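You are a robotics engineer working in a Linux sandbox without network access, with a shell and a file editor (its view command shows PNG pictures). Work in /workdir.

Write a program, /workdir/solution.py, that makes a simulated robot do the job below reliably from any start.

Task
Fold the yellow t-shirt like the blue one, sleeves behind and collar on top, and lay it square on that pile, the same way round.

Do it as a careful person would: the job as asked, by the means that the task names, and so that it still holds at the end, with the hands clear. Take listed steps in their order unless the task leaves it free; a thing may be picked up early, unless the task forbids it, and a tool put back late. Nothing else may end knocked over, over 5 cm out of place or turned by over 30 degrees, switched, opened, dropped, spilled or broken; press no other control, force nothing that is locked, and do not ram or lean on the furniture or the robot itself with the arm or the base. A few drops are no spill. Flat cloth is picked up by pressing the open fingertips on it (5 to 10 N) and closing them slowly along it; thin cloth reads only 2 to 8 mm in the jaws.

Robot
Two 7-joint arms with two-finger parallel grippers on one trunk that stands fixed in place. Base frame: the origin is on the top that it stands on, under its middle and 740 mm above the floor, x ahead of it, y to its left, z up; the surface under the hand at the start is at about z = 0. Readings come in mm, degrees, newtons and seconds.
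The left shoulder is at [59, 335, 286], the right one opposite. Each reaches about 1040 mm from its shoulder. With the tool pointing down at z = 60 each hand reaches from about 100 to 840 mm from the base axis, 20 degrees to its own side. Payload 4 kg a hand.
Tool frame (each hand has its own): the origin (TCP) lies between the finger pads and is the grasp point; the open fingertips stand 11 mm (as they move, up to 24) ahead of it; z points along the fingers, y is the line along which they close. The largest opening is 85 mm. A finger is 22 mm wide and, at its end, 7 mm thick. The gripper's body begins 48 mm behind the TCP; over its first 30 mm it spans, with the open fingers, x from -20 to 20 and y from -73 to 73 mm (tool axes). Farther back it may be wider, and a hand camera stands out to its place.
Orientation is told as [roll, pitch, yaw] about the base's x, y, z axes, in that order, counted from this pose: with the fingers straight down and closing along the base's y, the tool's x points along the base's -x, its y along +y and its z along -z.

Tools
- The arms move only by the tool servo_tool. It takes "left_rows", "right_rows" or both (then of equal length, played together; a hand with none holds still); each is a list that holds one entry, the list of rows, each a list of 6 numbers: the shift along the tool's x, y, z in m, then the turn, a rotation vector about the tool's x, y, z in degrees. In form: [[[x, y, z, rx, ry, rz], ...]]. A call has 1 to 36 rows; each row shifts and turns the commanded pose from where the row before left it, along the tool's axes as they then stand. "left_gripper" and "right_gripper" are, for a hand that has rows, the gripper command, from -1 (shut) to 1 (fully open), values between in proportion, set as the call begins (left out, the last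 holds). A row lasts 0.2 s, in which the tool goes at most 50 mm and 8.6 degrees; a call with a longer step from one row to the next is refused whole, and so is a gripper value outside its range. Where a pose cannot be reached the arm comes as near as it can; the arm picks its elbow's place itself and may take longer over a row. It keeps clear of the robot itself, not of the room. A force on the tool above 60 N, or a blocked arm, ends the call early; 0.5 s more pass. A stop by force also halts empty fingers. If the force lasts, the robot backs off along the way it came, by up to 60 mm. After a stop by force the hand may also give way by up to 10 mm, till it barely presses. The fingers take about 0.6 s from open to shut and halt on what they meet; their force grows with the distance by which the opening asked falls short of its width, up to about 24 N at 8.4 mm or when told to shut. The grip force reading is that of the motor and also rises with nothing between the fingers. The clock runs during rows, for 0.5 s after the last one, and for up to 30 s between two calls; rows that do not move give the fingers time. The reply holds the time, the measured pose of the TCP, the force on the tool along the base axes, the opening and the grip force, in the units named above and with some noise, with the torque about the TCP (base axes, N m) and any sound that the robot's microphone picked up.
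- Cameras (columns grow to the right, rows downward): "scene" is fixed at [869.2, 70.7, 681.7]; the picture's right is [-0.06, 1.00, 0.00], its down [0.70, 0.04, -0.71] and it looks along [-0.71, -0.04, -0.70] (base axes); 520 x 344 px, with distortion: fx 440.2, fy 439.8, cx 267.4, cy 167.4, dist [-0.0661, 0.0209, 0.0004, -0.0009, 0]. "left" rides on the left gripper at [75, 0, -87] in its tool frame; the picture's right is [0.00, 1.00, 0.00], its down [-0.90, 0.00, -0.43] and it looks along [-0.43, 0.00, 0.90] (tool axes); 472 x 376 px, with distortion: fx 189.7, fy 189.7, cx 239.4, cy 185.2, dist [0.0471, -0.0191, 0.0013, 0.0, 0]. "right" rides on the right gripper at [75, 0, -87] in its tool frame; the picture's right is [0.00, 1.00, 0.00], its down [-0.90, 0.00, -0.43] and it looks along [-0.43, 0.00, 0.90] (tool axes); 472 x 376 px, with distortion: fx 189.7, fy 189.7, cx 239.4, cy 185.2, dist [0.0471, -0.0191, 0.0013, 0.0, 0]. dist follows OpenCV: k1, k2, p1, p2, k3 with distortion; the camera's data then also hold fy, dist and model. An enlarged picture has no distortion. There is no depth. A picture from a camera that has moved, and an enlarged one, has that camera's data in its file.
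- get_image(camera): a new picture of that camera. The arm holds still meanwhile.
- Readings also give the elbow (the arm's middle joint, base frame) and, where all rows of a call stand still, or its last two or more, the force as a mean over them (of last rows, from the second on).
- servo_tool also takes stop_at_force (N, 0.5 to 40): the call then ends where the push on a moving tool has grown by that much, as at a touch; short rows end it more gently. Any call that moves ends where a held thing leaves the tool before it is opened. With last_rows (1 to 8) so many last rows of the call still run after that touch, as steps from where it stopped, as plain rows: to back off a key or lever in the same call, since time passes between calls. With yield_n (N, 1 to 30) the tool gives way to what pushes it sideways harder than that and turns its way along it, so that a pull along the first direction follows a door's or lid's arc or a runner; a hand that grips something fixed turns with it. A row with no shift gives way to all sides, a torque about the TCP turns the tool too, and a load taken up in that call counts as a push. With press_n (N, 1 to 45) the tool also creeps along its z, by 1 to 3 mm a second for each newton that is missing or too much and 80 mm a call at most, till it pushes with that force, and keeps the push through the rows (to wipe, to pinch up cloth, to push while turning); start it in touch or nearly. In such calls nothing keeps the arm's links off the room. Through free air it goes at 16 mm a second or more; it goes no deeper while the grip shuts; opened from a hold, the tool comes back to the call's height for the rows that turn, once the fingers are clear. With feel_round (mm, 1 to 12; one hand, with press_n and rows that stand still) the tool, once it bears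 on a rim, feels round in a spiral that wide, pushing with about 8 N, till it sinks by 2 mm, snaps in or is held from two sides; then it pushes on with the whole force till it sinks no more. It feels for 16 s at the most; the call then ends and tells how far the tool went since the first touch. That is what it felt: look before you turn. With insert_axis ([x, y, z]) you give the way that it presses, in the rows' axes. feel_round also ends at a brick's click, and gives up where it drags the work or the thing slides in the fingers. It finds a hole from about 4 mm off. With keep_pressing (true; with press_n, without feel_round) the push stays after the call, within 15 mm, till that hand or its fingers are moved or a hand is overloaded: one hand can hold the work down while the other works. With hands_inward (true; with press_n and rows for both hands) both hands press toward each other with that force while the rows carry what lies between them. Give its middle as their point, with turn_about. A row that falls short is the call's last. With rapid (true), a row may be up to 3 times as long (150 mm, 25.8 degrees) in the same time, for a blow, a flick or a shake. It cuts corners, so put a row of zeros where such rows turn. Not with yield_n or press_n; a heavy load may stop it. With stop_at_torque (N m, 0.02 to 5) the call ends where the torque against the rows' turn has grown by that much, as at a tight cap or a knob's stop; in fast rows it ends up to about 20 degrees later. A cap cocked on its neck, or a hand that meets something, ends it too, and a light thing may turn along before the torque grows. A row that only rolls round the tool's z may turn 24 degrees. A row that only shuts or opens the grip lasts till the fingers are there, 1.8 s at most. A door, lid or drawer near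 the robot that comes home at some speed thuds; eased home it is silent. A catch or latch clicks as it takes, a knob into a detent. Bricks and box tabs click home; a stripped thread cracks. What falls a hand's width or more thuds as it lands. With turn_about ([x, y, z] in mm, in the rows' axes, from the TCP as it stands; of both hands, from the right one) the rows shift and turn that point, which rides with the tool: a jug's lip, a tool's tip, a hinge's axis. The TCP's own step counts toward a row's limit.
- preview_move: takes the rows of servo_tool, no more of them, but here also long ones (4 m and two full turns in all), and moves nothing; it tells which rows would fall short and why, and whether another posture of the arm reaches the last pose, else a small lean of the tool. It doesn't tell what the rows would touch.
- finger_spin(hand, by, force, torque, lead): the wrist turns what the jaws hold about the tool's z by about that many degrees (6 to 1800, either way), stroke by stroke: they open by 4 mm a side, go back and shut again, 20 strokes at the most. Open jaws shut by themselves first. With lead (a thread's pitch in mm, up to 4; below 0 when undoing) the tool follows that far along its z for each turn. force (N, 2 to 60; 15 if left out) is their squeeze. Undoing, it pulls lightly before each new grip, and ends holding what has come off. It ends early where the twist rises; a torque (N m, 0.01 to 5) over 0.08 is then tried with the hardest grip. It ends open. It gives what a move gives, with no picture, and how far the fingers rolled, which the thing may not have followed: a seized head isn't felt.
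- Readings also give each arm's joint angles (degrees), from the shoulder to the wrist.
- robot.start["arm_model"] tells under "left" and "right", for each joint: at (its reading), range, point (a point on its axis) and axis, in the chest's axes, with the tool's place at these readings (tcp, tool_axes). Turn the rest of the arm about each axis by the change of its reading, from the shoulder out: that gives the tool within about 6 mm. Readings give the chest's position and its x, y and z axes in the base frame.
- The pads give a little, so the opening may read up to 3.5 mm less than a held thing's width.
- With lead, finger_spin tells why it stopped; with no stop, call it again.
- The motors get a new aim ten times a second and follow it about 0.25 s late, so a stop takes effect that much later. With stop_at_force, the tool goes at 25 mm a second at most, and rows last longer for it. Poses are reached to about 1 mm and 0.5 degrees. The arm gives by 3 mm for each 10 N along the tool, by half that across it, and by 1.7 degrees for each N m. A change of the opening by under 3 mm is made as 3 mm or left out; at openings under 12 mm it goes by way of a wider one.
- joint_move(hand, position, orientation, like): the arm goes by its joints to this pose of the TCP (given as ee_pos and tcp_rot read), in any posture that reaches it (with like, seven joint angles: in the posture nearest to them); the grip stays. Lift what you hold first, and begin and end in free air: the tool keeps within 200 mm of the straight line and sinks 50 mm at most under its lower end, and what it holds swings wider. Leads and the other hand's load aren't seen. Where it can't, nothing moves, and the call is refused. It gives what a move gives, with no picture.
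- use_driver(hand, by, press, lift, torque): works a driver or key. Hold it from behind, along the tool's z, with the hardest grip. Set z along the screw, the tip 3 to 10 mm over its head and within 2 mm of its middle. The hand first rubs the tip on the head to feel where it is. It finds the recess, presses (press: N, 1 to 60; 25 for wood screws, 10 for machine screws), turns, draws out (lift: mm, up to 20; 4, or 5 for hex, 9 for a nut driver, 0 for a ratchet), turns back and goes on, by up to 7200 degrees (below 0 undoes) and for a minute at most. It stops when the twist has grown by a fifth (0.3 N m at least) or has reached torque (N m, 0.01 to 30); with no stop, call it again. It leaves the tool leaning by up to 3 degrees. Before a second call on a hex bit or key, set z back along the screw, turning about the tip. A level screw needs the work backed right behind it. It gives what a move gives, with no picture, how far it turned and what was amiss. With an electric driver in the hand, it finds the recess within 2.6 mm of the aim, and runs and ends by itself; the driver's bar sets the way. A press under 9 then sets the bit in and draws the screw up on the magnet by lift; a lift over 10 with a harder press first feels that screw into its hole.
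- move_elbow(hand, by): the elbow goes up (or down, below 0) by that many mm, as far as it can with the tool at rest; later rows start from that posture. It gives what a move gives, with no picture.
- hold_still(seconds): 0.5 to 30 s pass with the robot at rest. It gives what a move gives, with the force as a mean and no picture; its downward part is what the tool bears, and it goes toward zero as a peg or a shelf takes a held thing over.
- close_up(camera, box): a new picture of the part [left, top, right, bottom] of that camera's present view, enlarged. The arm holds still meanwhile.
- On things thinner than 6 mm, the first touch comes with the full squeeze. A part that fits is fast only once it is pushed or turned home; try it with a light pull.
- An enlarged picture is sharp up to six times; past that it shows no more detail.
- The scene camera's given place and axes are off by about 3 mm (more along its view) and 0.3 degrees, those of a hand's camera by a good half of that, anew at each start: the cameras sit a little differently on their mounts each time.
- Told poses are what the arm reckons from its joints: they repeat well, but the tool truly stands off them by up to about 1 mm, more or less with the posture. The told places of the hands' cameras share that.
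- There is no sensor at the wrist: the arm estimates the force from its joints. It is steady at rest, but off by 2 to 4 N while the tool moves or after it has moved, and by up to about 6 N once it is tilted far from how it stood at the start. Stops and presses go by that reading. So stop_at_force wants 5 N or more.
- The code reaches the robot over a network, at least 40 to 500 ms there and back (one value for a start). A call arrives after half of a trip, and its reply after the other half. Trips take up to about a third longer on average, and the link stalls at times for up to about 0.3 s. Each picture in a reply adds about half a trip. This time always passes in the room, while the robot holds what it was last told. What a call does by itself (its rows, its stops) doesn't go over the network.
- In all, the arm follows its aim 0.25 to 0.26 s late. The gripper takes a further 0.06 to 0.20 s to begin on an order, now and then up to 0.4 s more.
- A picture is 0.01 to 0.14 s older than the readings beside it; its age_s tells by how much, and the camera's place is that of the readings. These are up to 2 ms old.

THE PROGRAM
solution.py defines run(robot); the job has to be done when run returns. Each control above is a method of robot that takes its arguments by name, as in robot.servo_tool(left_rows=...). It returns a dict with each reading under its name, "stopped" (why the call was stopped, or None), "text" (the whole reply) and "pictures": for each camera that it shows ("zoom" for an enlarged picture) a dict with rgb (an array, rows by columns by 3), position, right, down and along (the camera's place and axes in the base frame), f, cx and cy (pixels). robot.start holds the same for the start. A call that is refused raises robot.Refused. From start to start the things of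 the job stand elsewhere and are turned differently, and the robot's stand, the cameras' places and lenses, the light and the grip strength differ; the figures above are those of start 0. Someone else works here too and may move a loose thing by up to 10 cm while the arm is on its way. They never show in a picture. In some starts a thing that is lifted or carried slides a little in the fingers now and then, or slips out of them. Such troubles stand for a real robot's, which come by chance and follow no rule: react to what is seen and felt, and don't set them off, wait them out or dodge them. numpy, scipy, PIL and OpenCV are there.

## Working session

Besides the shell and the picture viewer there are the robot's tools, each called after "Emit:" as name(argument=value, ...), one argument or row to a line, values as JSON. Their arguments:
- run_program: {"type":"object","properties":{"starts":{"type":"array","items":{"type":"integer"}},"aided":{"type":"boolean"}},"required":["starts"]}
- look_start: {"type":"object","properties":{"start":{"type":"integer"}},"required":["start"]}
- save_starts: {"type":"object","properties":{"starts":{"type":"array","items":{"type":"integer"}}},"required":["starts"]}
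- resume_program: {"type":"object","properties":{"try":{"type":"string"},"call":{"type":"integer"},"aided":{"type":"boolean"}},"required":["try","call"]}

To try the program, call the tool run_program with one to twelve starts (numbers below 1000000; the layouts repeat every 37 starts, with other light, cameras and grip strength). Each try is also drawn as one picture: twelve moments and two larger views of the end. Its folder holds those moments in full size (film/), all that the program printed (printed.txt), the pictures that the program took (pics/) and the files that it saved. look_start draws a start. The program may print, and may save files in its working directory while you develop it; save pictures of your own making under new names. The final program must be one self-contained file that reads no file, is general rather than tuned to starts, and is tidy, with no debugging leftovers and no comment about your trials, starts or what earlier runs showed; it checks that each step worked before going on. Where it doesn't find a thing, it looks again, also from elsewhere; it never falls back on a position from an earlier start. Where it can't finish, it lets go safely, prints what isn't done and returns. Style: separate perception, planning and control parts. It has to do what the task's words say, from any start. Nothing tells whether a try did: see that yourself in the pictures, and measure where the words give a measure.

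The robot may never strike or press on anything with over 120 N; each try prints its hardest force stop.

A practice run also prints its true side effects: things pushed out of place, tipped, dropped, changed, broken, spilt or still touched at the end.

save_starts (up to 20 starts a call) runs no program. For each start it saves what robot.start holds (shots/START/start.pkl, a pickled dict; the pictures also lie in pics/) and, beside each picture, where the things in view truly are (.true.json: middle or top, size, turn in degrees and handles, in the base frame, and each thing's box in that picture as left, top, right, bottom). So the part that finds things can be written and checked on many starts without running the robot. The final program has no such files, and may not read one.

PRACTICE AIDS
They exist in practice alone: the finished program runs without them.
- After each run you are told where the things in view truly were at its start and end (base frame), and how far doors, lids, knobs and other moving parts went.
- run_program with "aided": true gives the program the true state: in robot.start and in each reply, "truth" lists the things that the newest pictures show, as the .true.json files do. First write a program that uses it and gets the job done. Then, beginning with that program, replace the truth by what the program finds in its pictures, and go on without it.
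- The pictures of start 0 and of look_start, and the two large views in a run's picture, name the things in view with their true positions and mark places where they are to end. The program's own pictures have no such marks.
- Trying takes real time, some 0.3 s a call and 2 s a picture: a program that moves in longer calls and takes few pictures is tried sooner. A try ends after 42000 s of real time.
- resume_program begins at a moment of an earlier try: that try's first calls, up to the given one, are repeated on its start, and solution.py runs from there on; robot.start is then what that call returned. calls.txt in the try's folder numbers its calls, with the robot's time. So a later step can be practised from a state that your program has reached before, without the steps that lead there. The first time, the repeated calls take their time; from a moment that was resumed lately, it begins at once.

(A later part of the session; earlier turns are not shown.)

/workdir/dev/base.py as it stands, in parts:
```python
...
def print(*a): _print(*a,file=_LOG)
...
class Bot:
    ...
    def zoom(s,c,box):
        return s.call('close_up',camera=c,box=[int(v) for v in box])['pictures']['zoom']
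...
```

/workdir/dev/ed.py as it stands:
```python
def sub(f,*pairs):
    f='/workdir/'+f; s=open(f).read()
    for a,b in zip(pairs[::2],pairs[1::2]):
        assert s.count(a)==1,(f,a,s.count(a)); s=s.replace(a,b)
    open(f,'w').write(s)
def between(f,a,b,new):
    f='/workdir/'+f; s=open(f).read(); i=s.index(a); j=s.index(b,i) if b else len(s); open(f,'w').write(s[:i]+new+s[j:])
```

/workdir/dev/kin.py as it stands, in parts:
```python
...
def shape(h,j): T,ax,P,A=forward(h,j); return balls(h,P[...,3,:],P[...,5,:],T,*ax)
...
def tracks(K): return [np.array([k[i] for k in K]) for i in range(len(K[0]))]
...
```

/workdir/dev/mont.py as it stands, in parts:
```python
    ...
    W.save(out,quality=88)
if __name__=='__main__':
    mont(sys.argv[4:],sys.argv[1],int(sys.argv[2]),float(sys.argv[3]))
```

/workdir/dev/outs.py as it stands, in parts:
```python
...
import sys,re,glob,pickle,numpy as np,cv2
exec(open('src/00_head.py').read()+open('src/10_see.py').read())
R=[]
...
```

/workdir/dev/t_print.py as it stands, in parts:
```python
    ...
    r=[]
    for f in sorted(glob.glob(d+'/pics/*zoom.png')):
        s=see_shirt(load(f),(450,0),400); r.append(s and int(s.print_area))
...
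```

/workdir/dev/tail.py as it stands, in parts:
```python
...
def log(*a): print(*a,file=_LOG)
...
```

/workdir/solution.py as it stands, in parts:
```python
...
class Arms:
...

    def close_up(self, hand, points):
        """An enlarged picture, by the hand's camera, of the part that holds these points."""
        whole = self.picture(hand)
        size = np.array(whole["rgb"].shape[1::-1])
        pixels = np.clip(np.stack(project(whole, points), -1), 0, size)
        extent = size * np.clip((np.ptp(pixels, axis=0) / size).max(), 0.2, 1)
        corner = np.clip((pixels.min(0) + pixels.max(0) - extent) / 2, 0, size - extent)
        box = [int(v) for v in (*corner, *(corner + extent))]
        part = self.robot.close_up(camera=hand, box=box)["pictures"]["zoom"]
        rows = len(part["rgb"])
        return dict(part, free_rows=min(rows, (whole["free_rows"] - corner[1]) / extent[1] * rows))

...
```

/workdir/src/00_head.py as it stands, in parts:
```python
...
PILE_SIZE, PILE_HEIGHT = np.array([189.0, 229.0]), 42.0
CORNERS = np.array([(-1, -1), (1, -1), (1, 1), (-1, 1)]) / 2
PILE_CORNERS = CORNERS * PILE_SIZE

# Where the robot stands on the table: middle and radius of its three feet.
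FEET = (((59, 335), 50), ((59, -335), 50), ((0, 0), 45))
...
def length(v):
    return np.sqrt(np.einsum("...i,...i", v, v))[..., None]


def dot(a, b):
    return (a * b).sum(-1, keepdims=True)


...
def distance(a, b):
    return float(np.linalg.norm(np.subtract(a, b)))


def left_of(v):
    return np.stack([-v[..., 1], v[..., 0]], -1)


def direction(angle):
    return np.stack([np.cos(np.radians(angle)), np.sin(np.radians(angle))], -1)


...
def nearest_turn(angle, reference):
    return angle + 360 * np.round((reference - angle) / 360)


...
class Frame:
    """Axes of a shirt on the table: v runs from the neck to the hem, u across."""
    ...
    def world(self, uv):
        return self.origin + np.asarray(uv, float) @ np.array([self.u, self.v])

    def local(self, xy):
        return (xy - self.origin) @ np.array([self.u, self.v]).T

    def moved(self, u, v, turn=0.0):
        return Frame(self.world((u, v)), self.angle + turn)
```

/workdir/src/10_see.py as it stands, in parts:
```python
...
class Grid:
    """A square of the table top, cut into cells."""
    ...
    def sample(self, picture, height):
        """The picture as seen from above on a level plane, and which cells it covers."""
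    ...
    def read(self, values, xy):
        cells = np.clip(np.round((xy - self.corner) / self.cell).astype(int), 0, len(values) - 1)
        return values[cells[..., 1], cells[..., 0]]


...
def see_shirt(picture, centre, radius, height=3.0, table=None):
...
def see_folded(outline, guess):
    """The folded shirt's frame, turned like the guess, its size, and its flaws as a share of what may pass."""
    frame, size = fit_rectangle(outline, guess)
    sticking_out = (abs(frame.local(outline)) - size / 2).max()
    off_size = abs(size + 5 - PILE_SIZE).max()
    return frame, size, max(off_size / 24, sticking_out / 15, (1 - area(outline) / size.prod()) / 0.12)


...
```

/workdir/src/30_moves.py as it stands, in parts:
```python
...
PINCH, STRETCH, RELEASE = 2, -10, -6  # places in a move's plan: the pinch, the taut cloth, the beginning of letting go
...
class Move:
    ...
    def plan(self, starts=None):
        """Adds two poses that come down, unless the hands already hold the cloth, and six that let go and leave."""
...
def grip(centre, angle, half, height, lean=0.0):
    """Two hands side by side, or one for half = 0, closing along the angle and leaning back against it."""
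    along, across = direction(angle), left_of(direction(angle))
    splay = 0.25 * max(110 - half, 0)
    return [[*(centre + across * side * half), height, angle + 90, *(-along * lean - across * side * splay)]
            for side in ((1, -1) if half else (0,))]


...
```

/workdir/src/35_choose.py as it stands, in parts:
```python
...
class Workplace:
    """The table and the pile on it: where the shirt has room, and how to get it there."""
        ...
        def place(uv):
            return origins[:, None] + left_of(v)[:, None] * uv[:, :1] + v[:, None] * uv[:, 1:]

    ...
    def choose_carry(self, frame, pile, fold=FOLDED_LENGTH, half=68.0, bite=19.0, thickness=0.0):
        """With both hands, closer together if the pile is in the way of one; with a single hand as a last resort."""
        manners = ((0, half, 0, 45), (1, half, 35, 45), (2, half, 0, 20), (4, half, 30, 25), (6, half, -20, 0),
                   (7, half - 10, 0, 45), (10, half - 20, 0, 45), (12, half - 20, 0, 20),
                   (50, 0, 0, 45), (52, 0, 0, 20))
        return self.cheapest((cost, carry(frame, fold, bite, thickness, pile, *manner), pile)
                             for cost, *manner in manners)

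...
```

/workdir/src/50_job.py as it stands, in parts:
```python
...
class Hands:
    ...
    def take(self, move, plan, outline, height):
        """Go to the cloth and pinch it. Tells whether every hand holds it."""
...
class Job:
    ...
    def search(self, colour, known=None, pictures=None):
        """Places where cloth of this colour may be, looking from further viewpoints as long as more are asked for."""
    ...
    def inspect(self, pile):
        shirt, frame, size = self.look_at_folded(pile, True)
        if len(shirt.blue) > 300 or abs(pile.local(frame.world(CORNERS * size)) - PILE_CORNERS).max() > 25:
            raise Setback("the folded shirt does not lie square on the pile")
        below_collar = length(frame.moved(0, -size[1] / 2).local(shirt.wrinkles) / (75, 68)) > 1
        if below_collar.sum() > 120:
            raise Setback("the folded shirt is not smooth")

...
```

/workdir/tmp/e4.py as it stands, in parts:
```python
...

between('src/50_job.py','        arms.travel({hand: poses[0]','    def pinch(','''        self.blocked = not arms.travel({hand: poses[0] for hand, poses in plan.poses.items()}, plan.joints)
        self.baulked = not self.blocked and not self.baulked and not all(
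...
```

View /workdir/tmp/a.png

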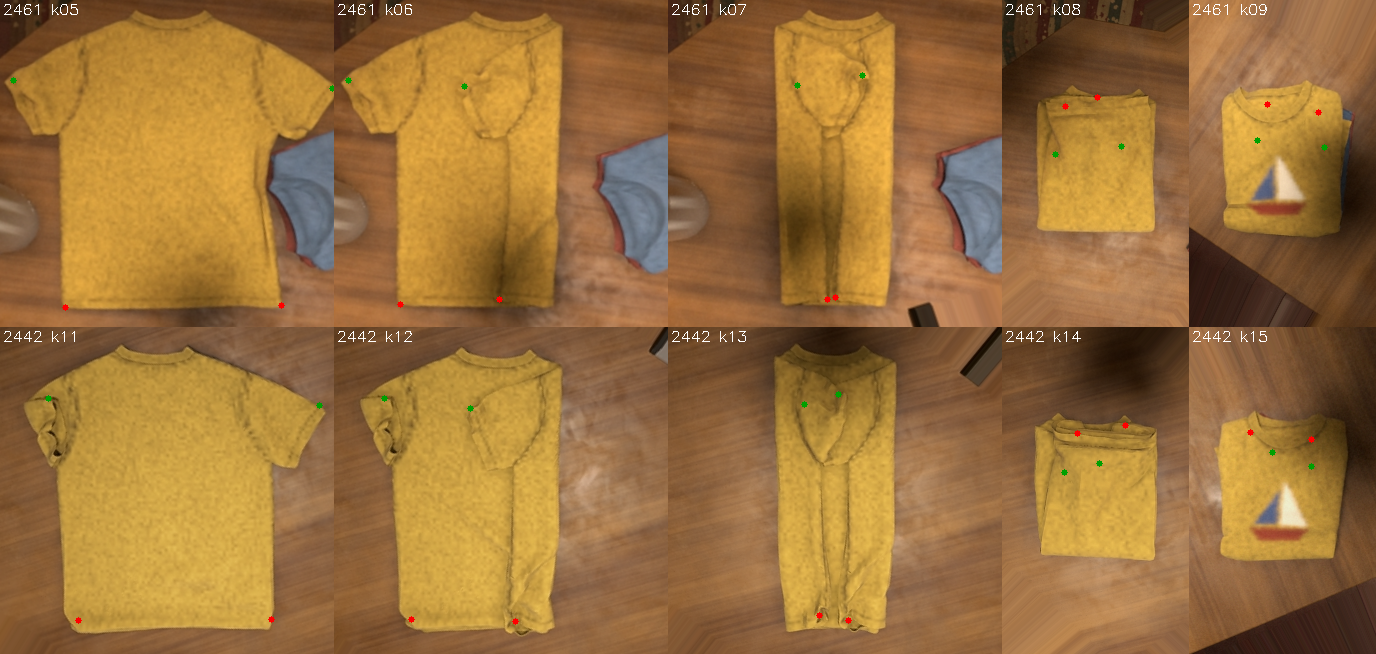

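```bash
cd /workdir && python3 dev/shakes.py tmp/a.png 5 2.2 runs/042_start2442:2-11; grep -E "FOLDED|CARRY" runs/042_start2461/log.txt; grep -B1 -A9 CARRY runs/042_start2461/log.txt | cut -c1-230; grep -A14 "SHIRT k06" runs/042_start2442/log.txt | grep servo | cut -c1-200
```

```text
  FOLDED (353,325,234.7) [174. 213.] flaw 0.45 rel [  4.  126.1]
  CARRY [[0, -23], [0, -42]]
  FOLDED (475,31,348.9) [176. 227.] flaw 0.88 rel [-13.8  -5. ]
== take cost 2.6 {'left': [243, 295, 4, 145, -14, 10], 'right': [351, 219, 3, -35, -9, 6]}
  CARRY [[0, -23], [0, -42]]
# 93 joint 5s t 269.1  l[251, 290, 195] F[0.5, 0.4, -0.5] w27.7 g0
# 94 joint 5s t 275.9  r[359, 213, 194] F[-1.1, 0.2, -0.1] w28.5 g0
# 95 pic left {'top_z': 41.0, 'lies_open': 0.26, 'own_corners': [[410.0, 401.0, 4.0], [363.0, 418.0, 6.0], [397.0, 320.0, 16.0], [308.0, 367.0, 11.0]], 'neck': [421.0, 402.0, 2.0]} ([482.0, 48.0, 31.0], 74.0)
# 96 pic right {'top_z': 41.0, 'lies_open': 0.26, 'own_corners': [[410.0, 401.0, 4.0], [363.0, 418.0, 6.0], [397.0, 320.0, 16.0], [308.0, 367.0, 11.0]], 'neck': [421.0, 402.0, 2.0]} ([482.0, 48.0, 31.0], 74.0)
# 97 servo 5s t 277.8  l[248, 291, 57] F[-0.2, 0.4, -0.4] w48.6 g0 r[354, 216, 57] F[-0.9, 0.0, 0.6] w48.3 g0
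# 98 servo 34s t 280.6  l[250, 291, 30] F[-0.2, 0.4, 10.7] w49.8 g2 r[355, 218, 30] F[-0.5, 0.1, 5.0] w48.6 g1
# 99 servo 123s t 287.1  l[250, 290, 33] F[1.3, -1.1, 10.7] w8.7 g10 r[355, 219, 33] F[-1.6, 2.7, 3.8] w8.0 g35
# 100 servo 170s t 294.6  l[584, 82, 82] F[-1.5, -1.3, 2.3] w8.0 g8 r[559, -50, 76] F[-0.7, 0.5, -1.7] w7.2 g32
# 101 servo 25s t 296.6  l[616, 81, 254] F[0.5, 0.2, -0.6] w28.1 g0 r[587, -67, 250] F[-0.3, -0.2, -2.8] w28.1 g0
# 90 servo 3s t 260.4  l[264, 116, 54] F[-0.6, 0.9, 0.2] w34.5 g0 r[534, 112, 55] F[-0.6, 0.0, -0.5] w34.1 g0
# 91 servo 9s t 261.5  l[264, 114, 27] F[-1.1, -0.7, 10.1] w35.2 g2 r[535, 112, 27] F[-0.8, 0.4, 4.2] w34.5 g1
# 92 servo 24s t 263.5  l[266, 113, 28] F[0.0, -2.5, 11.3] w2.0 g28 r[536, 112, 28] F[-0.6, -2.8, 5.6] w2.3 g28
# 93 servo 57s t 271.1  l[353, 213, 32] F[0.3, -1.3, 0.3] w2.0 g28 r[633, 112, 32] F[-0.8, -0.9, -1.8] w2.3 g28
# 94 servo 14s t 273.4  l[365, 244, 202] F[-1.3, 0.0, -0.2] w27.9 g0 r[640, 139, 201] F[0.8, -0.4, 0.1] w28.3 g0
```

View /workdir/tmp/a.png

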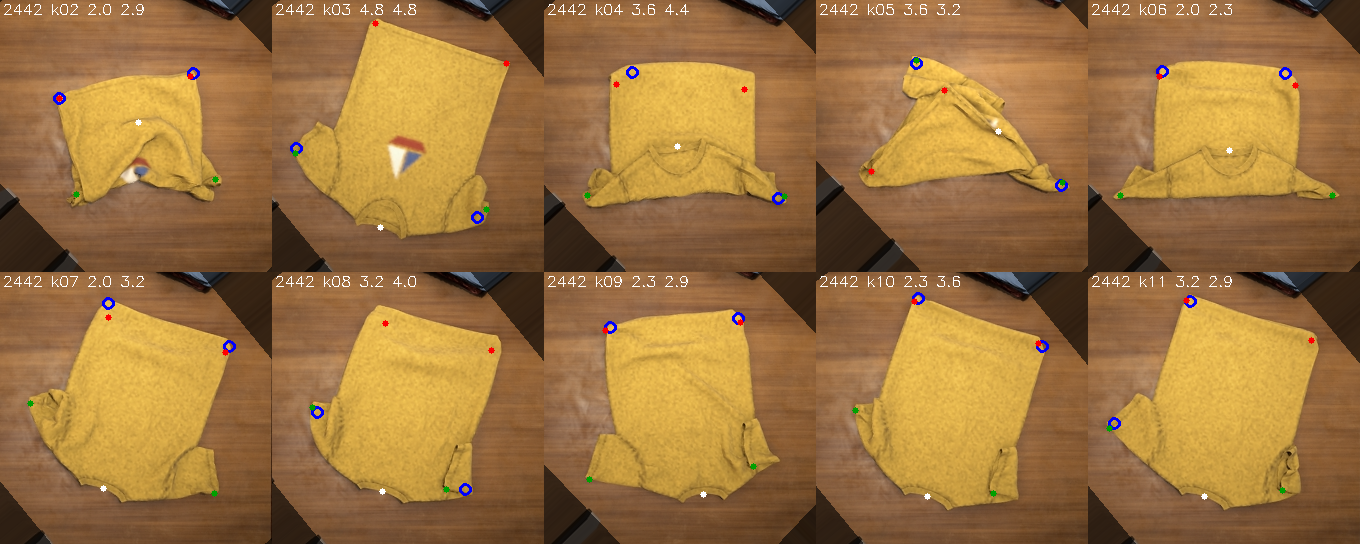

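```bash
cd /workdir && cat > dev/t_land.py <<'EOF'
"""landing offsets against approach and side lean"""
import sys,re,glob,pickle
exec(''.join(open('src/'+f).read() for f in('00_head.py','10_see.py','20_arm.py','30_moves.py','35_choose.py')))
R=[]
for d in sorted(sum((glob.glob('runs/%s_start*'%a) for a in sys.argv[1:]),[])):
    try: L=open(d+'/log.txt').read()
    except: continue
    for m in re.finditer(r'PILE \((\S+)\)\n(?:#.*\n)*  SHIRT.*\n  FOLDED \((\S+)\) \[(.*?)\].*\n== take.*\n  CARRY (.*)\n((?:#.*\n)*)  SHIRT.*\n  FOLDED \((\S+)\) \[(.*?)\] flaw (\S+) rel \[(.*?)\]',L):
        if len(eval(m[4]))<2: continue
        F=lambda s:Frame(np.array(eval(s)[:2],float),eval(s)[2]); pile,fr,end=F(m[1]),F(m[2]),F(m[6]); size=np.array(m[3].split(),float)
        if distance(end.origin,pile.origin)>60: continue
        W=Workplace.__new__(Workplace); W.pile=pile
        c=W.choose_carry(fr.moved(0,-size[1]/2),pile,size[1],size[0]/2-22,19,4.2)
        if len(c.plan.poses)<2: continue
        P=np.array(list(c.plan.poses.values())); lay=P[:,RELEASE-6:RELEASE]
        side=(lay[:,1:4,4:]@pile.u).mean(); along=lay[:,1:4,4:]@pile.v; sgn=np.sign(pile.local(lay[0,1,:2])[0]-pile.local(lay[1,1,:2])[0]); dal=(along[0]-along[1]).mean()*sgn
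        app=pile.local(P[:,RELEASE-7,:2].mean(0))[0]; turn=nearest_turn(pile.angle-fr.angle-180,0)
        rel=pile.local(end.origin); rot=nearest_turn(end.angle-pile.angle,0)
        R.append((int(d[-4:])%37,int(d[-4:]),rel[0],rel[1],rot,side,app,turn,dal,*np.array(m[7].split(),float)))
R=np.array(R); pickle.dump(R,open('tmp/land.pkl','wb')); np.set_printoptions(suppress=True,linewidth=150)
print(len(R),'mean',R[:,2:5].mean(0).round(1),'sd',R[:,2:5].std(0).round(1))
A=np.c_[R[:,5:9],np.ones(len(R))]
for n,y in (('u',R[:,2]),('rot',R[:,4]),('collar u',R[:,2]-np.radians(R[:,4])*110),('fold u',R[:,2]+np.radians(R[:,4])*110)):
    k=np.linalg.lstsq(A,y,rcond=None)[0]; e=y-A@k; se=np.sqrt(np.diag(np.linalg.inv(A.T@A)))*e.std()
    print(n,'side app turn dalong 1:',k.round(3),'t',(k/se).round(1),'sd %.1f -> %.1f'%(y.std(),e.std()))
print(R[np.argsort(-abs(R[:,2]))[:12]].round(0).astype(int))
EOF
OMP_NUM_THREADS=1 timeout 560 python3 dev/t_land.py 033 034 035 036 037 038 039 040 041 042
```

```text
33 mean [-2.   0.9  0.9] sd [6.3 4.4 2.5]
u side app turn dalong 1: [-0.504 -0.029  0.006  0.023 -4.907] t [-5.2 -2.6  0.5  0.1 -3.1] sd 6.3 -> 4.1
rot side app turn dalong 1: [-0.094  0.003 -0.007  0.001  1.465] t [-1.7  0.5 -1.   0.   1.6] sd 2.5 -> 2.4
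collar u side app turn dalong 1: [-0.324 -0.035  0.02   0.02  -7.719] t [-2.1 -2.   1.   0.1 -3.1] sd 8.0 -> 6.6
fold u side app turn dalong 1: [-0.684 -0.022 -0.008  0.025 -2.094] t [-5.1 -1.4 -0.5  0.1 -1. ] sd 8.0 -> 5.8
[[  19 2350  -14    7    3   18  -45  -68    0  185  219]
 [  19 2461  -14   -5    3    9  -50  -69    0  176  227]
 [  35 2440  -13   13    1   10   -6  -97    5  177  212]
 [  19 2276  -12    0    0   18  -40  -60    0  177  227]
 [   1 2258   10   -1   -1  -16  -79   -8    5  191  222]
 [  19 2313   -9    4   -1    9  -57  -72    0  174  220]
 [   3 2297   -8    6    1    0 -139   74    0  177  226]
 [   7 2338    8   -1    1   -9  -66   14    0  179  230]
 [  35 2403   -8    0   -4    9   -7 -113    2  181  228]
 [  18 2312   -7    2    2   -9  -95    5    0  181  230]
 [  28 2285   -7   -4   -6    0 -194  103    0  212  231]
 [  11 2268   -6   -3    2    3 -240  -98   -1  178  222]]
```

```bash
cd /workdir && python3 - <<'EOF'
s=open('dev/t_land.py').read()
a=s.index("    for m in re.finditer("); b=s.index("        if len(eval(m[4]))<2")
s=s[:a]+'''    L=re.sub(r'(?m)^(#|  SHIRT|  FRAMES|== take).*\\n','',L)
    for m in re.finditer(r'PILE \\((\\S+)\\)\\n  FOLDED \\((\\S+)\\) \\[(.*?)\\].*\\n(?:  CARRY (.*)\\n)?()  FOLDED \\((\\S+)\\) \\[(.*?)\\] flaw (\\S+) rel \\[(.*?)\\]',L):
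'''+s[b:].replace("if len(eval(m[4]))<2: continue","if m[4] and len(eval(m[4]))<2: continue")
open('dev/t_land.py','w').write(s)
EOF
OMP_NUM_THREADS=1 timeout 560 python3 dev/t_land.py 026 028 032 033 034 035 036 037 038 039 040 041 042; head -5 runs/042_start2461/calls.txt | cut -c1-300
```

```text
79 mean [0.7 1.4 0.4] sd [6.2 4.7 2.5]
u side app turn dalong 1: [-0.441 -0.018  0.004  0.337 -1.16 ] t [-5.6 -1.9  0.4  2.4 -0.9] sd 6.2 -> 4.9
rot side app turn dalong 1: [-0.078  0.007 -0.002 -0.147  1.371] t [-2.1  1.6 -0.4 -2.2  2.2] sd 2.5 -> 2.3
collar u side app turn dalong 1: [-0.29  -0.032  0.007  0.62  -3.792] t [-2.3 -2.1  0.5  2.8 -1.8] sd 8.7 -> 7.8
fold u side app turn dalong 1: [-0.591 -0.005  0.     0.055  1.473] t [-7.1 -0.5  0.   0.4  1.1] sd 6.9 -> 5.2
[[   5 2225   15    5   -3   -4  -68  -26    7  184  222]
 [  19 2350  -14    7    3   18  -45  -68    0  185  219]
 [  15 2124   14    7   -1   -9  -75    8    3  177  228]
 [  19 2461  -14   -5    3    9  -50  -69    0  176  227]
 [  35 2440  -13   13    1   10   -6  -97    5  177  212]
 [  19 2276  -12    0    0   18  -40  -60    0  177  227]
 [  15 2198   11    5   -2   -9  -73    8    2  185  233]
 [  19 2202  -10    5   -1   18  -41  -60    0  186  230]
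 [   1 2258   10   -1   -1  -16  -79   -8    5  191  222]
 [  19 2313   -9    4   -1    9  -57  -72    0  174  220]
 [   1 2184    9   10    0   -7  -81   -1    6  178  222]
 [  31 2214    9    3    1   -8  -83   -8    4  180  224]]
1 9.8 s joint_move
2 15.2 s joint_move
3 15.3 s get_image
4 15.5 s get_image
5 15.7 s get_image
```

```bash
cd /workdir && python3 - <<'EOF'
s=open('dev/t_land.py').read()
s=s.replace("app=pile.local(P[:,RELEASE-7,:2].mean(0))[0]; turn=nearest_turn(pile.angle-fr.angle-180,0)",
"app=pile.local(P[:,RELEASE-7,:2].mean(0))[0]; turn=-(P[:,PINCH,:2].mean(0)-c.move.tracks[:,0,:2].mean(0))@fr.u")
s=s.replace("side app turn dalong","side app pinchoff dalong").replace("print(R[np.argsort(-abs(R[:,2]))[:12]].round(0).astype(int))","print('corr side/pinchoff',np.corrcoef(R[:,5],R[:,7])[0,1].round(2))")
open('dev/t_land.py','w').write(s)
EOF
OMP_NUM_THREADS=1 timeout 560 python3 dev/t_land.py 026 028 032 033 034 035 036 037 038 039 040 041 042
```

```text
79 mean [0.7 1.4 0.4] sd [6.2 4.7 2.5]
u side app pinchoff dalong 1: [ 0.161 -0.016 -1.387  0.392 -2.085] t [ 1.1 -1.9 -4.7  3.1 -1.8] sd 6.2 -> 4.4
rot side app pinchoff dalong 1: [-0.088  0.007  0.033 -0.15   1.42 ] t [-1.1  1.7  0.2 -2.3  2.3] sd 2.5 -> 2.3
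collar u side app pinchoff dalong 1: [ 0.33  -0.03  -1.449  0.681 -4.812] t [ 1.3 -2.2 -2.9  3.2 -2.4] sd 8.7 -> 7.5
fold u side app pinchoff dalong 1: [-0.009 -0.002 -1.324  0.104  0.641] t [-0.1 -0.2 -4.2  0.8  0.5] sd 6.9 -> 4.7
corr side/pinchoff 0.89
```

```bash
cd /workdir && python3 - <<'EOF'
import sys; sys.path.insert(0,'dev')
from ed import *
between('src/30_moves.py','        for poses in plan.poses.values() if self.stiffness else ():','def grip(',
'''        if self.stiffness and plan.poses:
            self.allow_for_lean(plan)
        return plan

    def allow_for_lean(self, plan):
        """Shift the last poses so that the cloth, rather than the fingertips, comes to the planned place."""
        pinches = np.array([poses[PINCH, :2] for poses in plan.poses.values()])
        aside = (pinches - self.tracks[:, 0, :2]).mean(0) @ direction(self.tracks[0, 0, 3])
        for poses in plan.poses.values():
            laying = poses[RELEASE - len(self.stiffness):RELEASE]
            closing = left_of(direction(laying[:, 3]))
            shifts = (1.3 * aside * direction(self.tracks[0, -1, 3])
                      - closing * dot(closing, laying[:, 4:]) * np.array(self.stiffness)[:, None])
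            laying[:, :2] += shifts
            poses[RELEASE:, :2] += shifts[-1]


''')
EOF
cat > dev/t_x.py <<'EOF'
import sys
def load(d):
    g={}; exec(''.join(open(d+'/'+f).read() for f in('00_head.py','10_see.py','20_arm.py','30_moves.py','35_choose.py')),g); return g
import numpy as np
for d in ('src_bak7','src'):
    g=load(d); F=g['Frame']; pile=F(np.array([483.,43]),345.5); W=g['Workplace'].__new__(g['Workplace']); W.pile=pile
    c=W.choose_carry(F(np.array([353.,325]),234.7).moved(0,-106.5),pile,213,65,19,4.2)
    P=np.array(list(c.plan.poses.values())); print(d,pile.local(P[:,-12:-5,:2].mean(0)).round(1).tolist())
EOF
OMP_NUM_THREADS=1 python3 dev/t_x.py; python3 dev/lint.py | tail -1
```

```text
src_bak7 [[-0.0, -113.5], [-0.0, -113.5], [-0.0, -78.0], [-0.0, 7.6], [-0.0, 54.9], [-0.0, 80.4], [-0.0, 81.1]]
src [[8.2, -113.5], [8.2, -113.5], [8.2, -78.0], [8.2, 7.6], [8.2, 54.9], [8.2, 80.4], [8.2, 81.1]]
1713 lines; longest 120 ; >120: 0
```

```bash
cd /workdir && python3 - <<'EOF'
import sys; sys.path.insert(0,'dev')
from ed import *
sub('src/00_head.py','''PILE_CORNERS = CORNERS * PILE_SIZE
''','''PILE_CORNERS = CORNERS * PILE_SIZE
ROUNDING = 5.0  # a folded shirt's round edges make it look so much smaller than it is
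''')
sub('src/10_see.py','abs(size + 5 - PILE_SIZE)','abs(size + ROUNDING - PILE_SIZE)')
sub('src/50_job.py','''        if len(shirt.blue) > 300 or abs(pile.local(frame.world(CORNERS * size)) - PILE_CORNERS).max() > 25:
''','''        corners = pile.local(frame.world(CORNERS * (size + ROUNDING)))
        if len(shirt.blue) > 300 or abs(corners - PILE_CORNERS).max() > 25:
''')
EOF
python3 dev/lint.py | grep -v attr; cat src/*.py > solution.py; python3 -c "import solution" && grep -c "" solution.py; grep -n -E "open\(|pickle|truth|log\(" solution.py; ls runs/042_start2442/pics | tail -5
```

```text
1715 lines; longest 120 ; >120: 0
1715
180:        red, green, blue = np.moveaxis(np.log(cv2.GaussianBlur(rgb, (0, 0), 0.9) + 4), -1, 0)
183:        lit = region & (warmth > 0.3) & (hue > 0.4) & (red > np.log(30))
255:        level = np.log(rgb[..., 0] + rgb[..., 1] + 16)
289:            mask &= np.log((rgb[..., 2] + 4) / (rgb[..., 0] + 4)) > -0.1
1587:    def pull_open(self, shirt, turn):
1627:                held = self.pull_open(shirt, turn) if by_one_point else self.spread_by_tips(shirt, held)
236_right.png
246_left.json
246_left.png
247_zoom.json
247_zoom.png
```

Emit:
run_program(
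  starts=[2479,2480,2481,2482,2483,2484,2485,2486,2487,2488,2489,2490],
)

```text
start 2479: the program ran to its end; ended at 303 s after 113 calls; force stops 0; side effects: none; picture: runs/043_start2479/film.png
truly, at the start (base frame, mm): yellow t-shirt middle [473.0, 36.0, 31.0], its own corners (two of the hem, then the upper outer ends) [[505.0, 41.0, 2.0], [478.0, 53.0, 1.0], [419.0, 128.0, 1.0], [476.0, -69.0, 2.0]], the middle of its top edge [427.0, 11.0, 2.0], 21% lying open; folded blue t-shirt middle [540.0, 350.0, 31.0], turned 64.0 degrees; folded red t-shirt middle [536.0, 356.0, 10.0], turned 61.0 degrees
truly, at the end (base frame, mm): yellow t-shirt middle [560.0, 349.0, 56.0], its own corners (two of the hem, then the upper outer ends) [[474.0, 364.0, 57.0], [493.0, 416.0, 48.0], [497.0, 327.0, 54.0], [570.0, 407.0, 68.0]], the middle of its top edge [455.0, 399.0, 43.0], 26% lying open; folded blue t-shirt middle [540.0, 350.0, 31.0], turned 64.0 degrees
The yellow shirt lies folded on the pile.

start 2480: the program ran to its end; ended at 279 s after 99 calls; force stops 0; side effects: none; picture: runs/043_start2480/film.png
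truly, at the start (base frame, mm): yellow t-shirt middle [290.0, -111.0, 31.0], its own corners (two of the hem, then the upper outer ends) [[322.0, -117.0, 2.0], [300.0, -96.0, 1.0], [271.0, -6.0, 1.0], [258.0, -211.0, 2.0]], the middle of its top edge [239.0, -119.0, 2.0], 21% lying open; folded blue t-shirt middle [532.0, 50.0, 31.0], turned 31.0 degrees; folded red t-shirt middle [535.0, 63.0, 10.0], turned 29.0 degrees
truly, at the end (base frame, mm): yellow t-shirt middle [536.0, 37.0, 55.0], its own corners (two of the hem, then the upper outer ends) [[459.0, 93.0, 50.0], [533.0, 135.0, 46.0], [471.0, 65.0, 52.0], [517.0, 99.0, 66.0]], the middle of its top edge [472.0, 129.0, 43.0], 27% lying open
The yellow shirt lies folded on the pile.

start 2481: the program ran to its end; ended at 525 s after 171 calls; force stops 0; side effects: none; picture: runs/043_start2481/film.png
truly, at the start (base frame, mm): yellow t-shirt middle [257.0, -110.0, 31.0], its own corners (two of the hem, then the upper outer ends) [[281.0, -89.0, 2.0], [252.0, -93.0, 1.0], [162.0, -61.0, 1.0], [316.0, -197.0, 2.0]], the middle of its top edge [231.0, -155.0, 2.0], 21% lying open
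truly, at the end (base frame, mm): yellow t-shirt middle [298.0, 296.0, 56.0], its own corners (two of the hem, then the upper outer ends) [[216.0, 293.0, 50.0], [224.0, 359.0, 49.0], [234.0, 284.0, 55.0], [239.0, 271.0, 60.0]], the middle of its top edge [185.0, 331.0, 43.0], 30% lying open; folded blue t-shirt middle [285.0, 308.0, 31.0], turned 75.0 degrees; folded red t-shirt middle [278.0, 319.0, 10.0], turned 72.0 degrees
The yellow shirt lies folded on the pile.

start 2482: the program ran to its end; ended at 272 s after 100 calls; force stops 0; side effects: none; picture: runs/043_start2482/film.png
truly, at the start (base frame, mm): yellow t-shirt middle [360.0, 15.0, 31.0], its own corners (two of the hem, then the upper outer ends) [[392.0, 18.0, 2.0], [366.0, 32.0, 1.0], [312.0, 110.0, 1.0], [357.0, -89.0, 2.0]], the middle of its top edge [313.0, -7.0, 2.0], 21% lying open; folded blue t-shirt middle [313.0, 337.0, 31.0], turned 64.0 degrees; folded red t-shirt middle [309.0, 344.0, 10.0], turned 61.0 degrees
truly, at the end (base frame, mm): yellow t-shirt middle [325.0, 330.0, 55.0], its own corners (two of the hem, then the upper outer ends) [[245.0, 346.0, 51.0], [283.0, 405.0, 55.0], [262.0, 326.0, 51.0], [280.0, 387.0, 63.0]], the middle of its top edge [209.0, 363.0, 43.0], 30% lying open; folded blue t-shirt middle [313.0, 337.0, 31.0], turned 64.0 degrees; folded red t-shirt middle [309.0, 344.0, 10.0], turned 61.0 degrees
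The yellow shirt lies folded on the pile.

start 2483: the program ran to its end; ended at 2717 s after 808 calls; force stops 0; side effects: none; picture: runs/043_start2483/film.png
truly, at the start (base frame, mm): yellow t-shirt middle [124.0, 154.0, 31.0], its own corners (two of the hem, then the upper outer ends) [[147.0, 176.0, 2.0], [118.0, 170.0, 1.0], [27.0, 196.0, 1.0], [189.0, 71.0, 2.0]], the middle of its top edge [102.0, 107.0, 2.0], 21% lying open
truly, at the end (base frame, mm): yellow t-shirt middle [-115.0, 495.0, 60.0], its own corners (two of the hem, then the upper outer ends) [[-133.0, 403.0, 43.0], [-187.0, 457.0, 57.0], [-143.0, 457.0, 47.0], [-181.0, 498.0, 66.0]], the middle of its top edge [-175.0, 415.0, 72.0], 25% lying open
Beginning again: the folded shirt does not lie square on the pile
A move was broken off: the cloth left the fingers
Not done: the yellow shirt is not folded and square on the pile, because the folded shirt is not smooth

start 2484: the program ran to its end; ended at 258 s after 99 calls; force stops 0; side effects: none; picture: runs/043_start2484/film.png
truly, at the start (base frame, mm): yellow t-shirt middle [272.0, -130.0, 31.0], its own corners (two of the hem, then the upper outer ends) [[302.0, -141.0, 2.0], [284.0, -117.0, 1.0], [270.0, -23.0, 1.0], [223.0, -222.0, 2.0]], the middle of its top edge [219.0, -129.0, 2.0], 21% lying open; folded blue t-shirt middle [521.0, 77.0, 31.0], turned 14.0 degrees; folded red t-shirt middle [525.0, 84.0, 10.0], turned 12.0 degrees
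truly, at the end (base frame, mm): yellow t-shirt middle [525.0, 67.0, 55.0], its own corners (two of the hem, then the upper outer ends) [[479.0, 129.0, 50.0], [577.0, 175.0, 46.0], [491.0, 138.0, 51.0], [546.0, 115.0, 60.0]], the middle of its top edge [491.0, 181.0, 43.0], 29% lying open
The yellow shirt lies folded on the pile.

start 2485: the program ran to its end; ended at 279 s after 104 calls; force stops 0; side effects: none; picture: runs/043_start2485/film.png
truly, at the start (base frame, mm): yellow t-shirt middle [334.0, -18.0, 31.0], its own corners (two of the hem, then the upper outer ends) [[362.0, -2.0, 2.0], [332.0, -1.0, 1.0], [250.0, 47.0, 1.0], [376.0, -114.0, 2.0]], the middle of its top edge [301.0, -59.0, 2.0], 21% lying open; folded blue t-shirt middle [354.0, 398.0, 31.0], turned 93.0 degrees; folded red t-shirt middle [342.0, 404.0, 10.0], turned 90.0 degrees
truly, at the end (base frame, mm): yellow t-shirt middle [370.0, 394.0, 55.0], its own corners (two of the hem, then the upper outer ends) [[296.0, 368.0, 48.0], [294.0, 439.0, 55.0], [324.0, 374.0, 53.0], [308.0, 402.0, 70.0]], the middle of its top edge [247.0, 374.0, 43.0], 29% lying open; folded blue t-shirt middle [354.0, 398.0, 31.0], turned 93.0 degrees; folded red t-shirt middle [342.0, 404.0, 10.0], turned 90.0 degrees
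The yellow shirt lies folded on the pile.

start 2486: the program ran to its end; ended at 251 s after 99 calls; force stops 0; side effects: none; picture: runs/043_start2486/film.png
truly, at the start (base frame, mm): yellow t-shirt middle [288.0, -134.0, 31.0], its own corners (two of the hem, then the upper outer ends) [[309.0, -159.0, 2.0], [305.0, -129.0, 1.0], [336.0, -40.0, 1.0], [201.0, -194.0, 2.0]], the middle of its top edge [242.0, -109.0, 2.0], 21% lying open; folded blue t-shirt middle [518.0, 11.0, 31.0], turned 54.0 degrees; folded red t-shirt middle [509.0, 21.0, 10.0], turned 51.0 degrees
truly, at the end (base frame, mm): yellow t-shirt middle [531.0, -1.0, 57.0], its own corners (two of the hem, then the upper outer ends) [[465.0, 27.0, 49.0], [482.0, 83.0, 48.0], [478.0, 6.0, 62.0], [513.0, 57.0, 65.0]], the middle of its top edge [433.0, 65.0, 43.0], 27% lying open
The yellow shirt lies folded on the pile.

start 2487: the program ran to its end; ended at 264 s after 102 calls; force stops 0; side effects: none; picture: runs/043_start2487/film.png
truly, at the start (base frame, mm): yellow t-shirt middle [321.0, -125.0, 31.0], its own corners (two of the hem, then the upper outer ends) [[349.0, -110.0, 2.0], [320.0, -108.0, 1.0], [239.0, -58.0, 1.0], [361.0, -223.0, 2.0]], the middle of its top edge [287.0, -165.0, 2.0], 21% lying open; folded blue t-shirt middle [318.0, 286.0, 31.0], turned 85.0 degrees; folded red t-shirt middle [308.0, 299.0, 10.0], turned 83.0 degrees
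truly, at the end (base frame, mm): yellow t-shirt middle [329.0, 286.0, 56.0], its own corners (two of the hem, then the upper outer ends) [[249.0, 270.0, 47.0], [251.0, 319.0, 56.0], [260.0, 288.0, 62.0], [268.0, 250.0, 64.0]], the middle of its top edge [204.0, 304.0, 43.0], 30% lying open; folded blue t-shirt middle [318.0, 286.0, 31.0], turned 85.0 degrees; folded red t-shirt middle [308.0, 299.0, 10.0], turned 83.0 degrees
The yellow shirt lies folded on the pile.

start 2488: the program ran to its end; ended at 297 s after 100 calls; force stops 0; side effects: none; picture: runs/043_start2488/film.png
truly, at the start (base frame, mm): yellow t-shirt middle [445.0, -13.0, 31.0], its own corners (two of the hem, then the upper outer ends) [[476.0, -3.0, 2.0], [447.0, 5.0, 1.0], [379.0, 71.0, 1.0], [464.0, -116.0, 2.0]], the middle of its top edge [403.0, -44.0, 2.0], 21% lying open; folded blue t-shirt middle [409.0, 364.0, 31.0], turned 85.0 degrees; folded red t-shirt middle [399.0, 377.0, 10.0], turned 82.0 degrees
truly, at the end (base frame, mm): yellow t-shirt middle [424.0, 363.0, 55.0], its own corners (two of the hem, then the upper outer ends) [[342.0, 341.0, 50.0], [342.0, 407.0, 46.0], [358.0, 330.0, 52.0], [423.0, 391.0, 56.0]], the middle of its top edge [303.0, 352.0, 43.0], 28% lying open; folded blue t-shirt middle [409.0, 364.0, 31.0], turned 85.0 degrees; folded red t-shirt middle [399.0, 377.0, 10.0], turned 82.0 degrees
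The yellow shirt lies folded on the pile.

start 2489: the program ran to its end; ended at 277 s after 98 calls; force stops 0; side effects: none; picture: runs/043_start2489/film.png
truly, at the start (base frame, mm): yellow t-shirt middle [262.0, -13.0, 31.0], its own corners (two of the hem, then the upper outer ends) [[293.0, -24.0, 2.0], [274.0, 0.0, 1.0], [258.0, 93.0, 1.0], [216.0, -107.0, 2.0]], the middle of its top edge [210.0, -13.0, 2.0], 21% lying open; folded blue t-shirt middle [639.0, 234.0, 31.0], turned 45.0 degrees; folded red t-shirt middle [637.0, 247.0, 10.0], turned 43.0 degrees
truly, at the end (base frame, mm): yellow t-shirt middle [649.0, 221.0, 57.0], its own corners (two of the hem, then the upper outer ends) [[580.0, 255.0, 49.0], [621.0, 299.0, 52.0], [590.0, 227.0, 53.0], [577.0, 212.0, 65.0]], the middle of its top edge [556.0, 296.0, 43.0], 27% lying open
The yellow shirt lies folded on the pile.

start 2490: the program ran to its end; ended at 525 s after 181 calls; force stops 0; side effects: none; picture: runs/043_start2490/film.png
truly, at the start (base frame, mm): yellow t-shirt middle [315.0, 33.0, 31.0], its own corners (two of the hem, then the upper outer ends) [[347.0, 36.0, 2.0], [321.0, 50.0, 1.0], [267.0, 128.0, 1.0], [312.0, -71.0, 2.0]], the middle of its top edge [268.0, 11.0, 2.0], 21% lying open; folded blue t-shirt middle [276.0, 425.0, 31.0], turned 86.0 degrees; folded red t-shirt middle [266.0, 438.0, 10.0], turned 83.0 degrees
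truly, at the end (base frame, mm): yellow t-shirt middle [289.0, 425.0, 58.0], its own corners (two of the hem, then the upper outer ends) [[197.0, 406.0, 55.0], [197.0, 481.0, 46.0], [232.0, 427.0, 73.0], [298.0, 425.0, 46.0]], the middle of its top edge [186.0, 442.0, 46.0], 26% lying open; folded blue t-shirt middle [276.0, 425.0, 31.0], turned 86.0 degrees; folded red t-shirt middle [266.0, 438.0, 10.0], turned 83.0 degrees
Beginning again: a fold came out crooked
The yellow shirt lies folded on the pile.
```

```bash
cd /workdir && cat runs/043_start2479/pics/$(ls runs/043_start2479/pics | tail -2 | head -1) | tr -d ' \n' | cut -c1-500; echo; cat > dev/ends.py <<'EOF'
"""ends.py RUN: last enlarged picture of each try, seen from above in the true frame of the pile (green; red = +25 mm)"""
import sys,re,glob,json,pickle,os
exec(open('src/00_head.py').read()+open('src/10_see.py').read())
if not os.path.exists('tmp/piles.pkl'):
    P={}
    for f in sorted(glob.glob('runs/*/log.txt')):
        m=re.search(r'pic \w+ .* \(\[(\S+), (\S+), \S+\], (\S+)\)',open(f).read())
        if m and 'start' in f:
            try: P.setdefault(int(re.search(r'start(\d+)',f)[1])%37,tuple(map(float,m.groups())))
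            except: pass
    pickle.dump(P,open('tmp/piles.pkl','wb'))
P=pickle.load(open('tmp/piles.pkl','rb'))
def load(f):
    p=json.load(open(f[:-3]+'json')); p['rgb']=cv2.imread(f)[...,::-1].copy(); return p
if __name__=='__main__':
  T=[]
  for d in sorted(sum((glob.glob('runs/%s_start*'%a) for a in sys.argv[1:]),[])):
    n=int(re.search(r'start(\d+)',d)[1]); x,y,yaw=P[n%37]; pile=Frame(np.array([x,y]),yaw-90)
    p=load(sorted(glob.glob(d+'/pics/*zoom.png'),key=lambda f:int(f.split('/')[-1].split('_')[0]))[-1])
    s=see_shirt(p,pile.origin,190,57); f,size,flaw=see_folded(s.outline,pile); uv=pile.local(s.outline)
    out=(abs(f.local(s.outline))-size/2).max(); edges=np.r_[uv.min(0)+PILE_SIZE/2,uv.max(0)-PILE_SIZE/2]
    w=(length(f.moved(0,-size[1]/2).local(s.wrinkles)/(75,68))>1).sum()
    print(n,'L%d'%(n%37),'size',size.round(),'edges',edges.round(),'turn %.0f out %.0f wrinkles %d'%(nearest_turn(f.angle-pile.angle,0),out,w))
    g=Grid((0,0),1,1); uu,vv=np.meshgrid(np.arange(-140,140,1.15),np.arange(-155,155,1.15)); g.points=pile.world(np.stack([-uu,vv],-1)); rgb,_=g.sample(p,57)
    im=np.ascontiguousarray(np.clip(rgb*220/np.percentile(rgb,98),0,255).astype('u1')[...,::-1])
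    for m,c in ((0,(0,200,0)),(25,(0,0,255))): cv2.rectangle(im,*[tuple(np.round((k*(PILE_SIZE/2+m)+(140,155))/1.15).astype(int).tolist()) for k in(-1,1)],c,1)
    cv2.putText(im,str(n),(2,12),0,.45,(255,255,255)); T.append(im)
  while len(T)%6: T.append(T[0]*0)
  cv2.imwrite('tmp/a.png',np.vstack([np.hstack(T[i:i+6]) for i in range(0,len(T),6)]))
EOF
python3 dev/ends.py 043; python3 -c "
import pickle;P=pickle.load(open('tmp/piles.pkl','rb'));print(len(P),P[4],P[0])"
```

```text
{"position":[543.6,348.8,486.6],"right":[0.0308,-0.9995,-0.0007],"down":[-0.9427,-0.0292,0.3325],"along":[-0.3324,-0.0096,-0.9431],"f":365.5,"cx":235.7,"cy":350.1,"age_s":0.048}

2479 L0 size [175. 222.] edges [14.  6.  9.  7.] turn -1 out 6 wrinkles 25
2480 L1 size [183. 224.] edges [-13.   3.   1.   4.] turn 7 out 13 wrinkles 18
2481 L2 size [193. 226.] edges [-13.   1.  -2.   7.] turn 1 out 6 wrinkles 49
2482 L3 size [188. 233.] edges [-9. -0.  5. 11.] turn 0 out 10 wrinkles 13
2483 L4 size [169. 222.] edges [-5. -0. -9. -3.] turn 1 out 12 wrinkles 234
2484 L5 size [189. 229.] edges [ 1. -3. 13. 10.] turn 4 out 11 wrinkles 8
2485 L6 size [186. 232.] edges [-6.  4. -1. 12.] turn 2 out 4 wrinkles 6
2486 L7 size [180. 227.] edges [ 4.  5.  2. 10.] turn 1 out 7 wrinkles 10
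2487 L8 size [187. 236.] edges [ 1. -6.  8.  7.] turn 0 out 6 wrinkles 12
2488 L9 size [181. 226.] edges [-1. -1.  0.  9.] turn 4 out 5 wrinkles 11
2489 L10 size [173. 231.] edges [ 9.  1. -3.  9.] turn 0 out 5 wrinkles 7
2490 L11 size [184. 203.] edges [-2. 16.  4. -3.] turn -0 out 6 wrinkles 14
33 (-119.0, 492.0, 146.0) (540.0, 350.0, 64.0)
```

View /workdir/tmp/a.png

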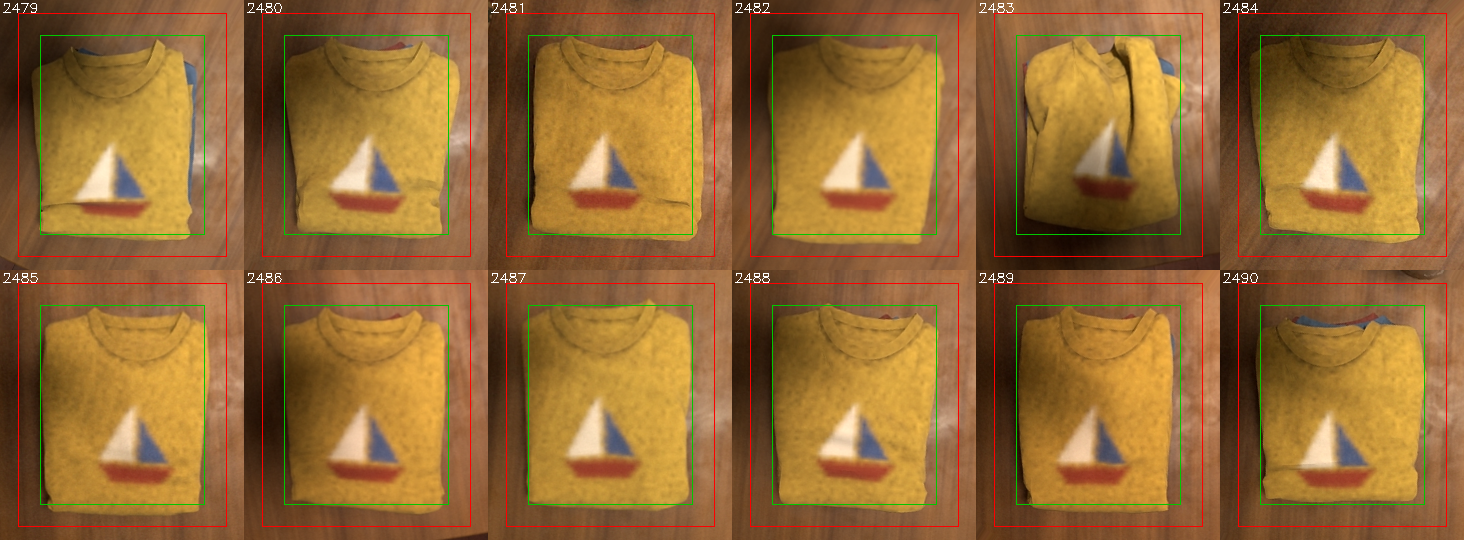

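```bash
cd /workdir; cp solution.py tmp/final_043.py; rm -rf src_bak8; cp -r src src_bak8; for d in runs/043_*; do echo -n "$(basename $d | cut -c10-) $(date -r $d/printed.txt +%H:%M) "; done; echo; cat > dev/zooms.py <<'EOF'
"""zooms.py RUNDIR FIRST LAST COLS CELL: the enlarged pictures from above, fixed frame"""
import sys,re,glob,json
exec(open('src/00_head.py').read()+open('src/10_see.py').read())
d=sys.argv[1]; lo,hi,cols=map(int,sys.argv[2:5]); cell=float(sys.argv[5]); T=[]
fs=sorted(glob.glob(d+'/pics/*zoom.png'),key=lambda f:int(f.split('/')[-1].split('_')[0])); ts=[l.split()[1] for l in open(d+'/calls.txt') if 'close_up' in l]
print(len(fs),len(ts))
for i,f in list(enumerate(fs))[lo:hi]:
    p=json.load(open(f[:-3]+'json')); p['rgb']=cv2.imread(f)[...,::-1].copy()
    h,w=p['rgb'].shape[:2]; ray=np.array(p['along'])+np.array(p['right'])*(w/2-p['cx'])/p['f']+np.array(p['down'])*(h/2-p['cy'])/p['f']; c=np.array(p['position'])-ray*p['position'][2]/ray[2]
    g=Grid(c[:2],330,cell); rgb,seen=g.sample(p,3); im=np.ascontiguousarray((np.clip(rgb*(230/np.percentile(rgb[seen],98)),0,255)*seen[...,None]).astype('u1')[::-1,:,::-1])
    cv2.putText(im,'%d t%s'%(i,ts[i].split('.')[0]),(2,12),0,.4,(255,255,255)); T.append(im)
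while len(T)%cols: T.append(T[0]*0)
cv2.imwrite('tmp/a.png',np.vstack([np.hstack(T[i:i+cols]) for i in range(0,len(T),cols)]))
EOF
python3 dev/zooms.py runs/043_start2483 0 200 12 5.2
```

```text
2479 04:41 2480 04:39 2481 04:56 2482 04:36 2483 07:54 2484 04:37 2485 04:36 2486 04:34 2487 04:35 2488 04:38 2489 04:37 2490 04:56 
62 62
```

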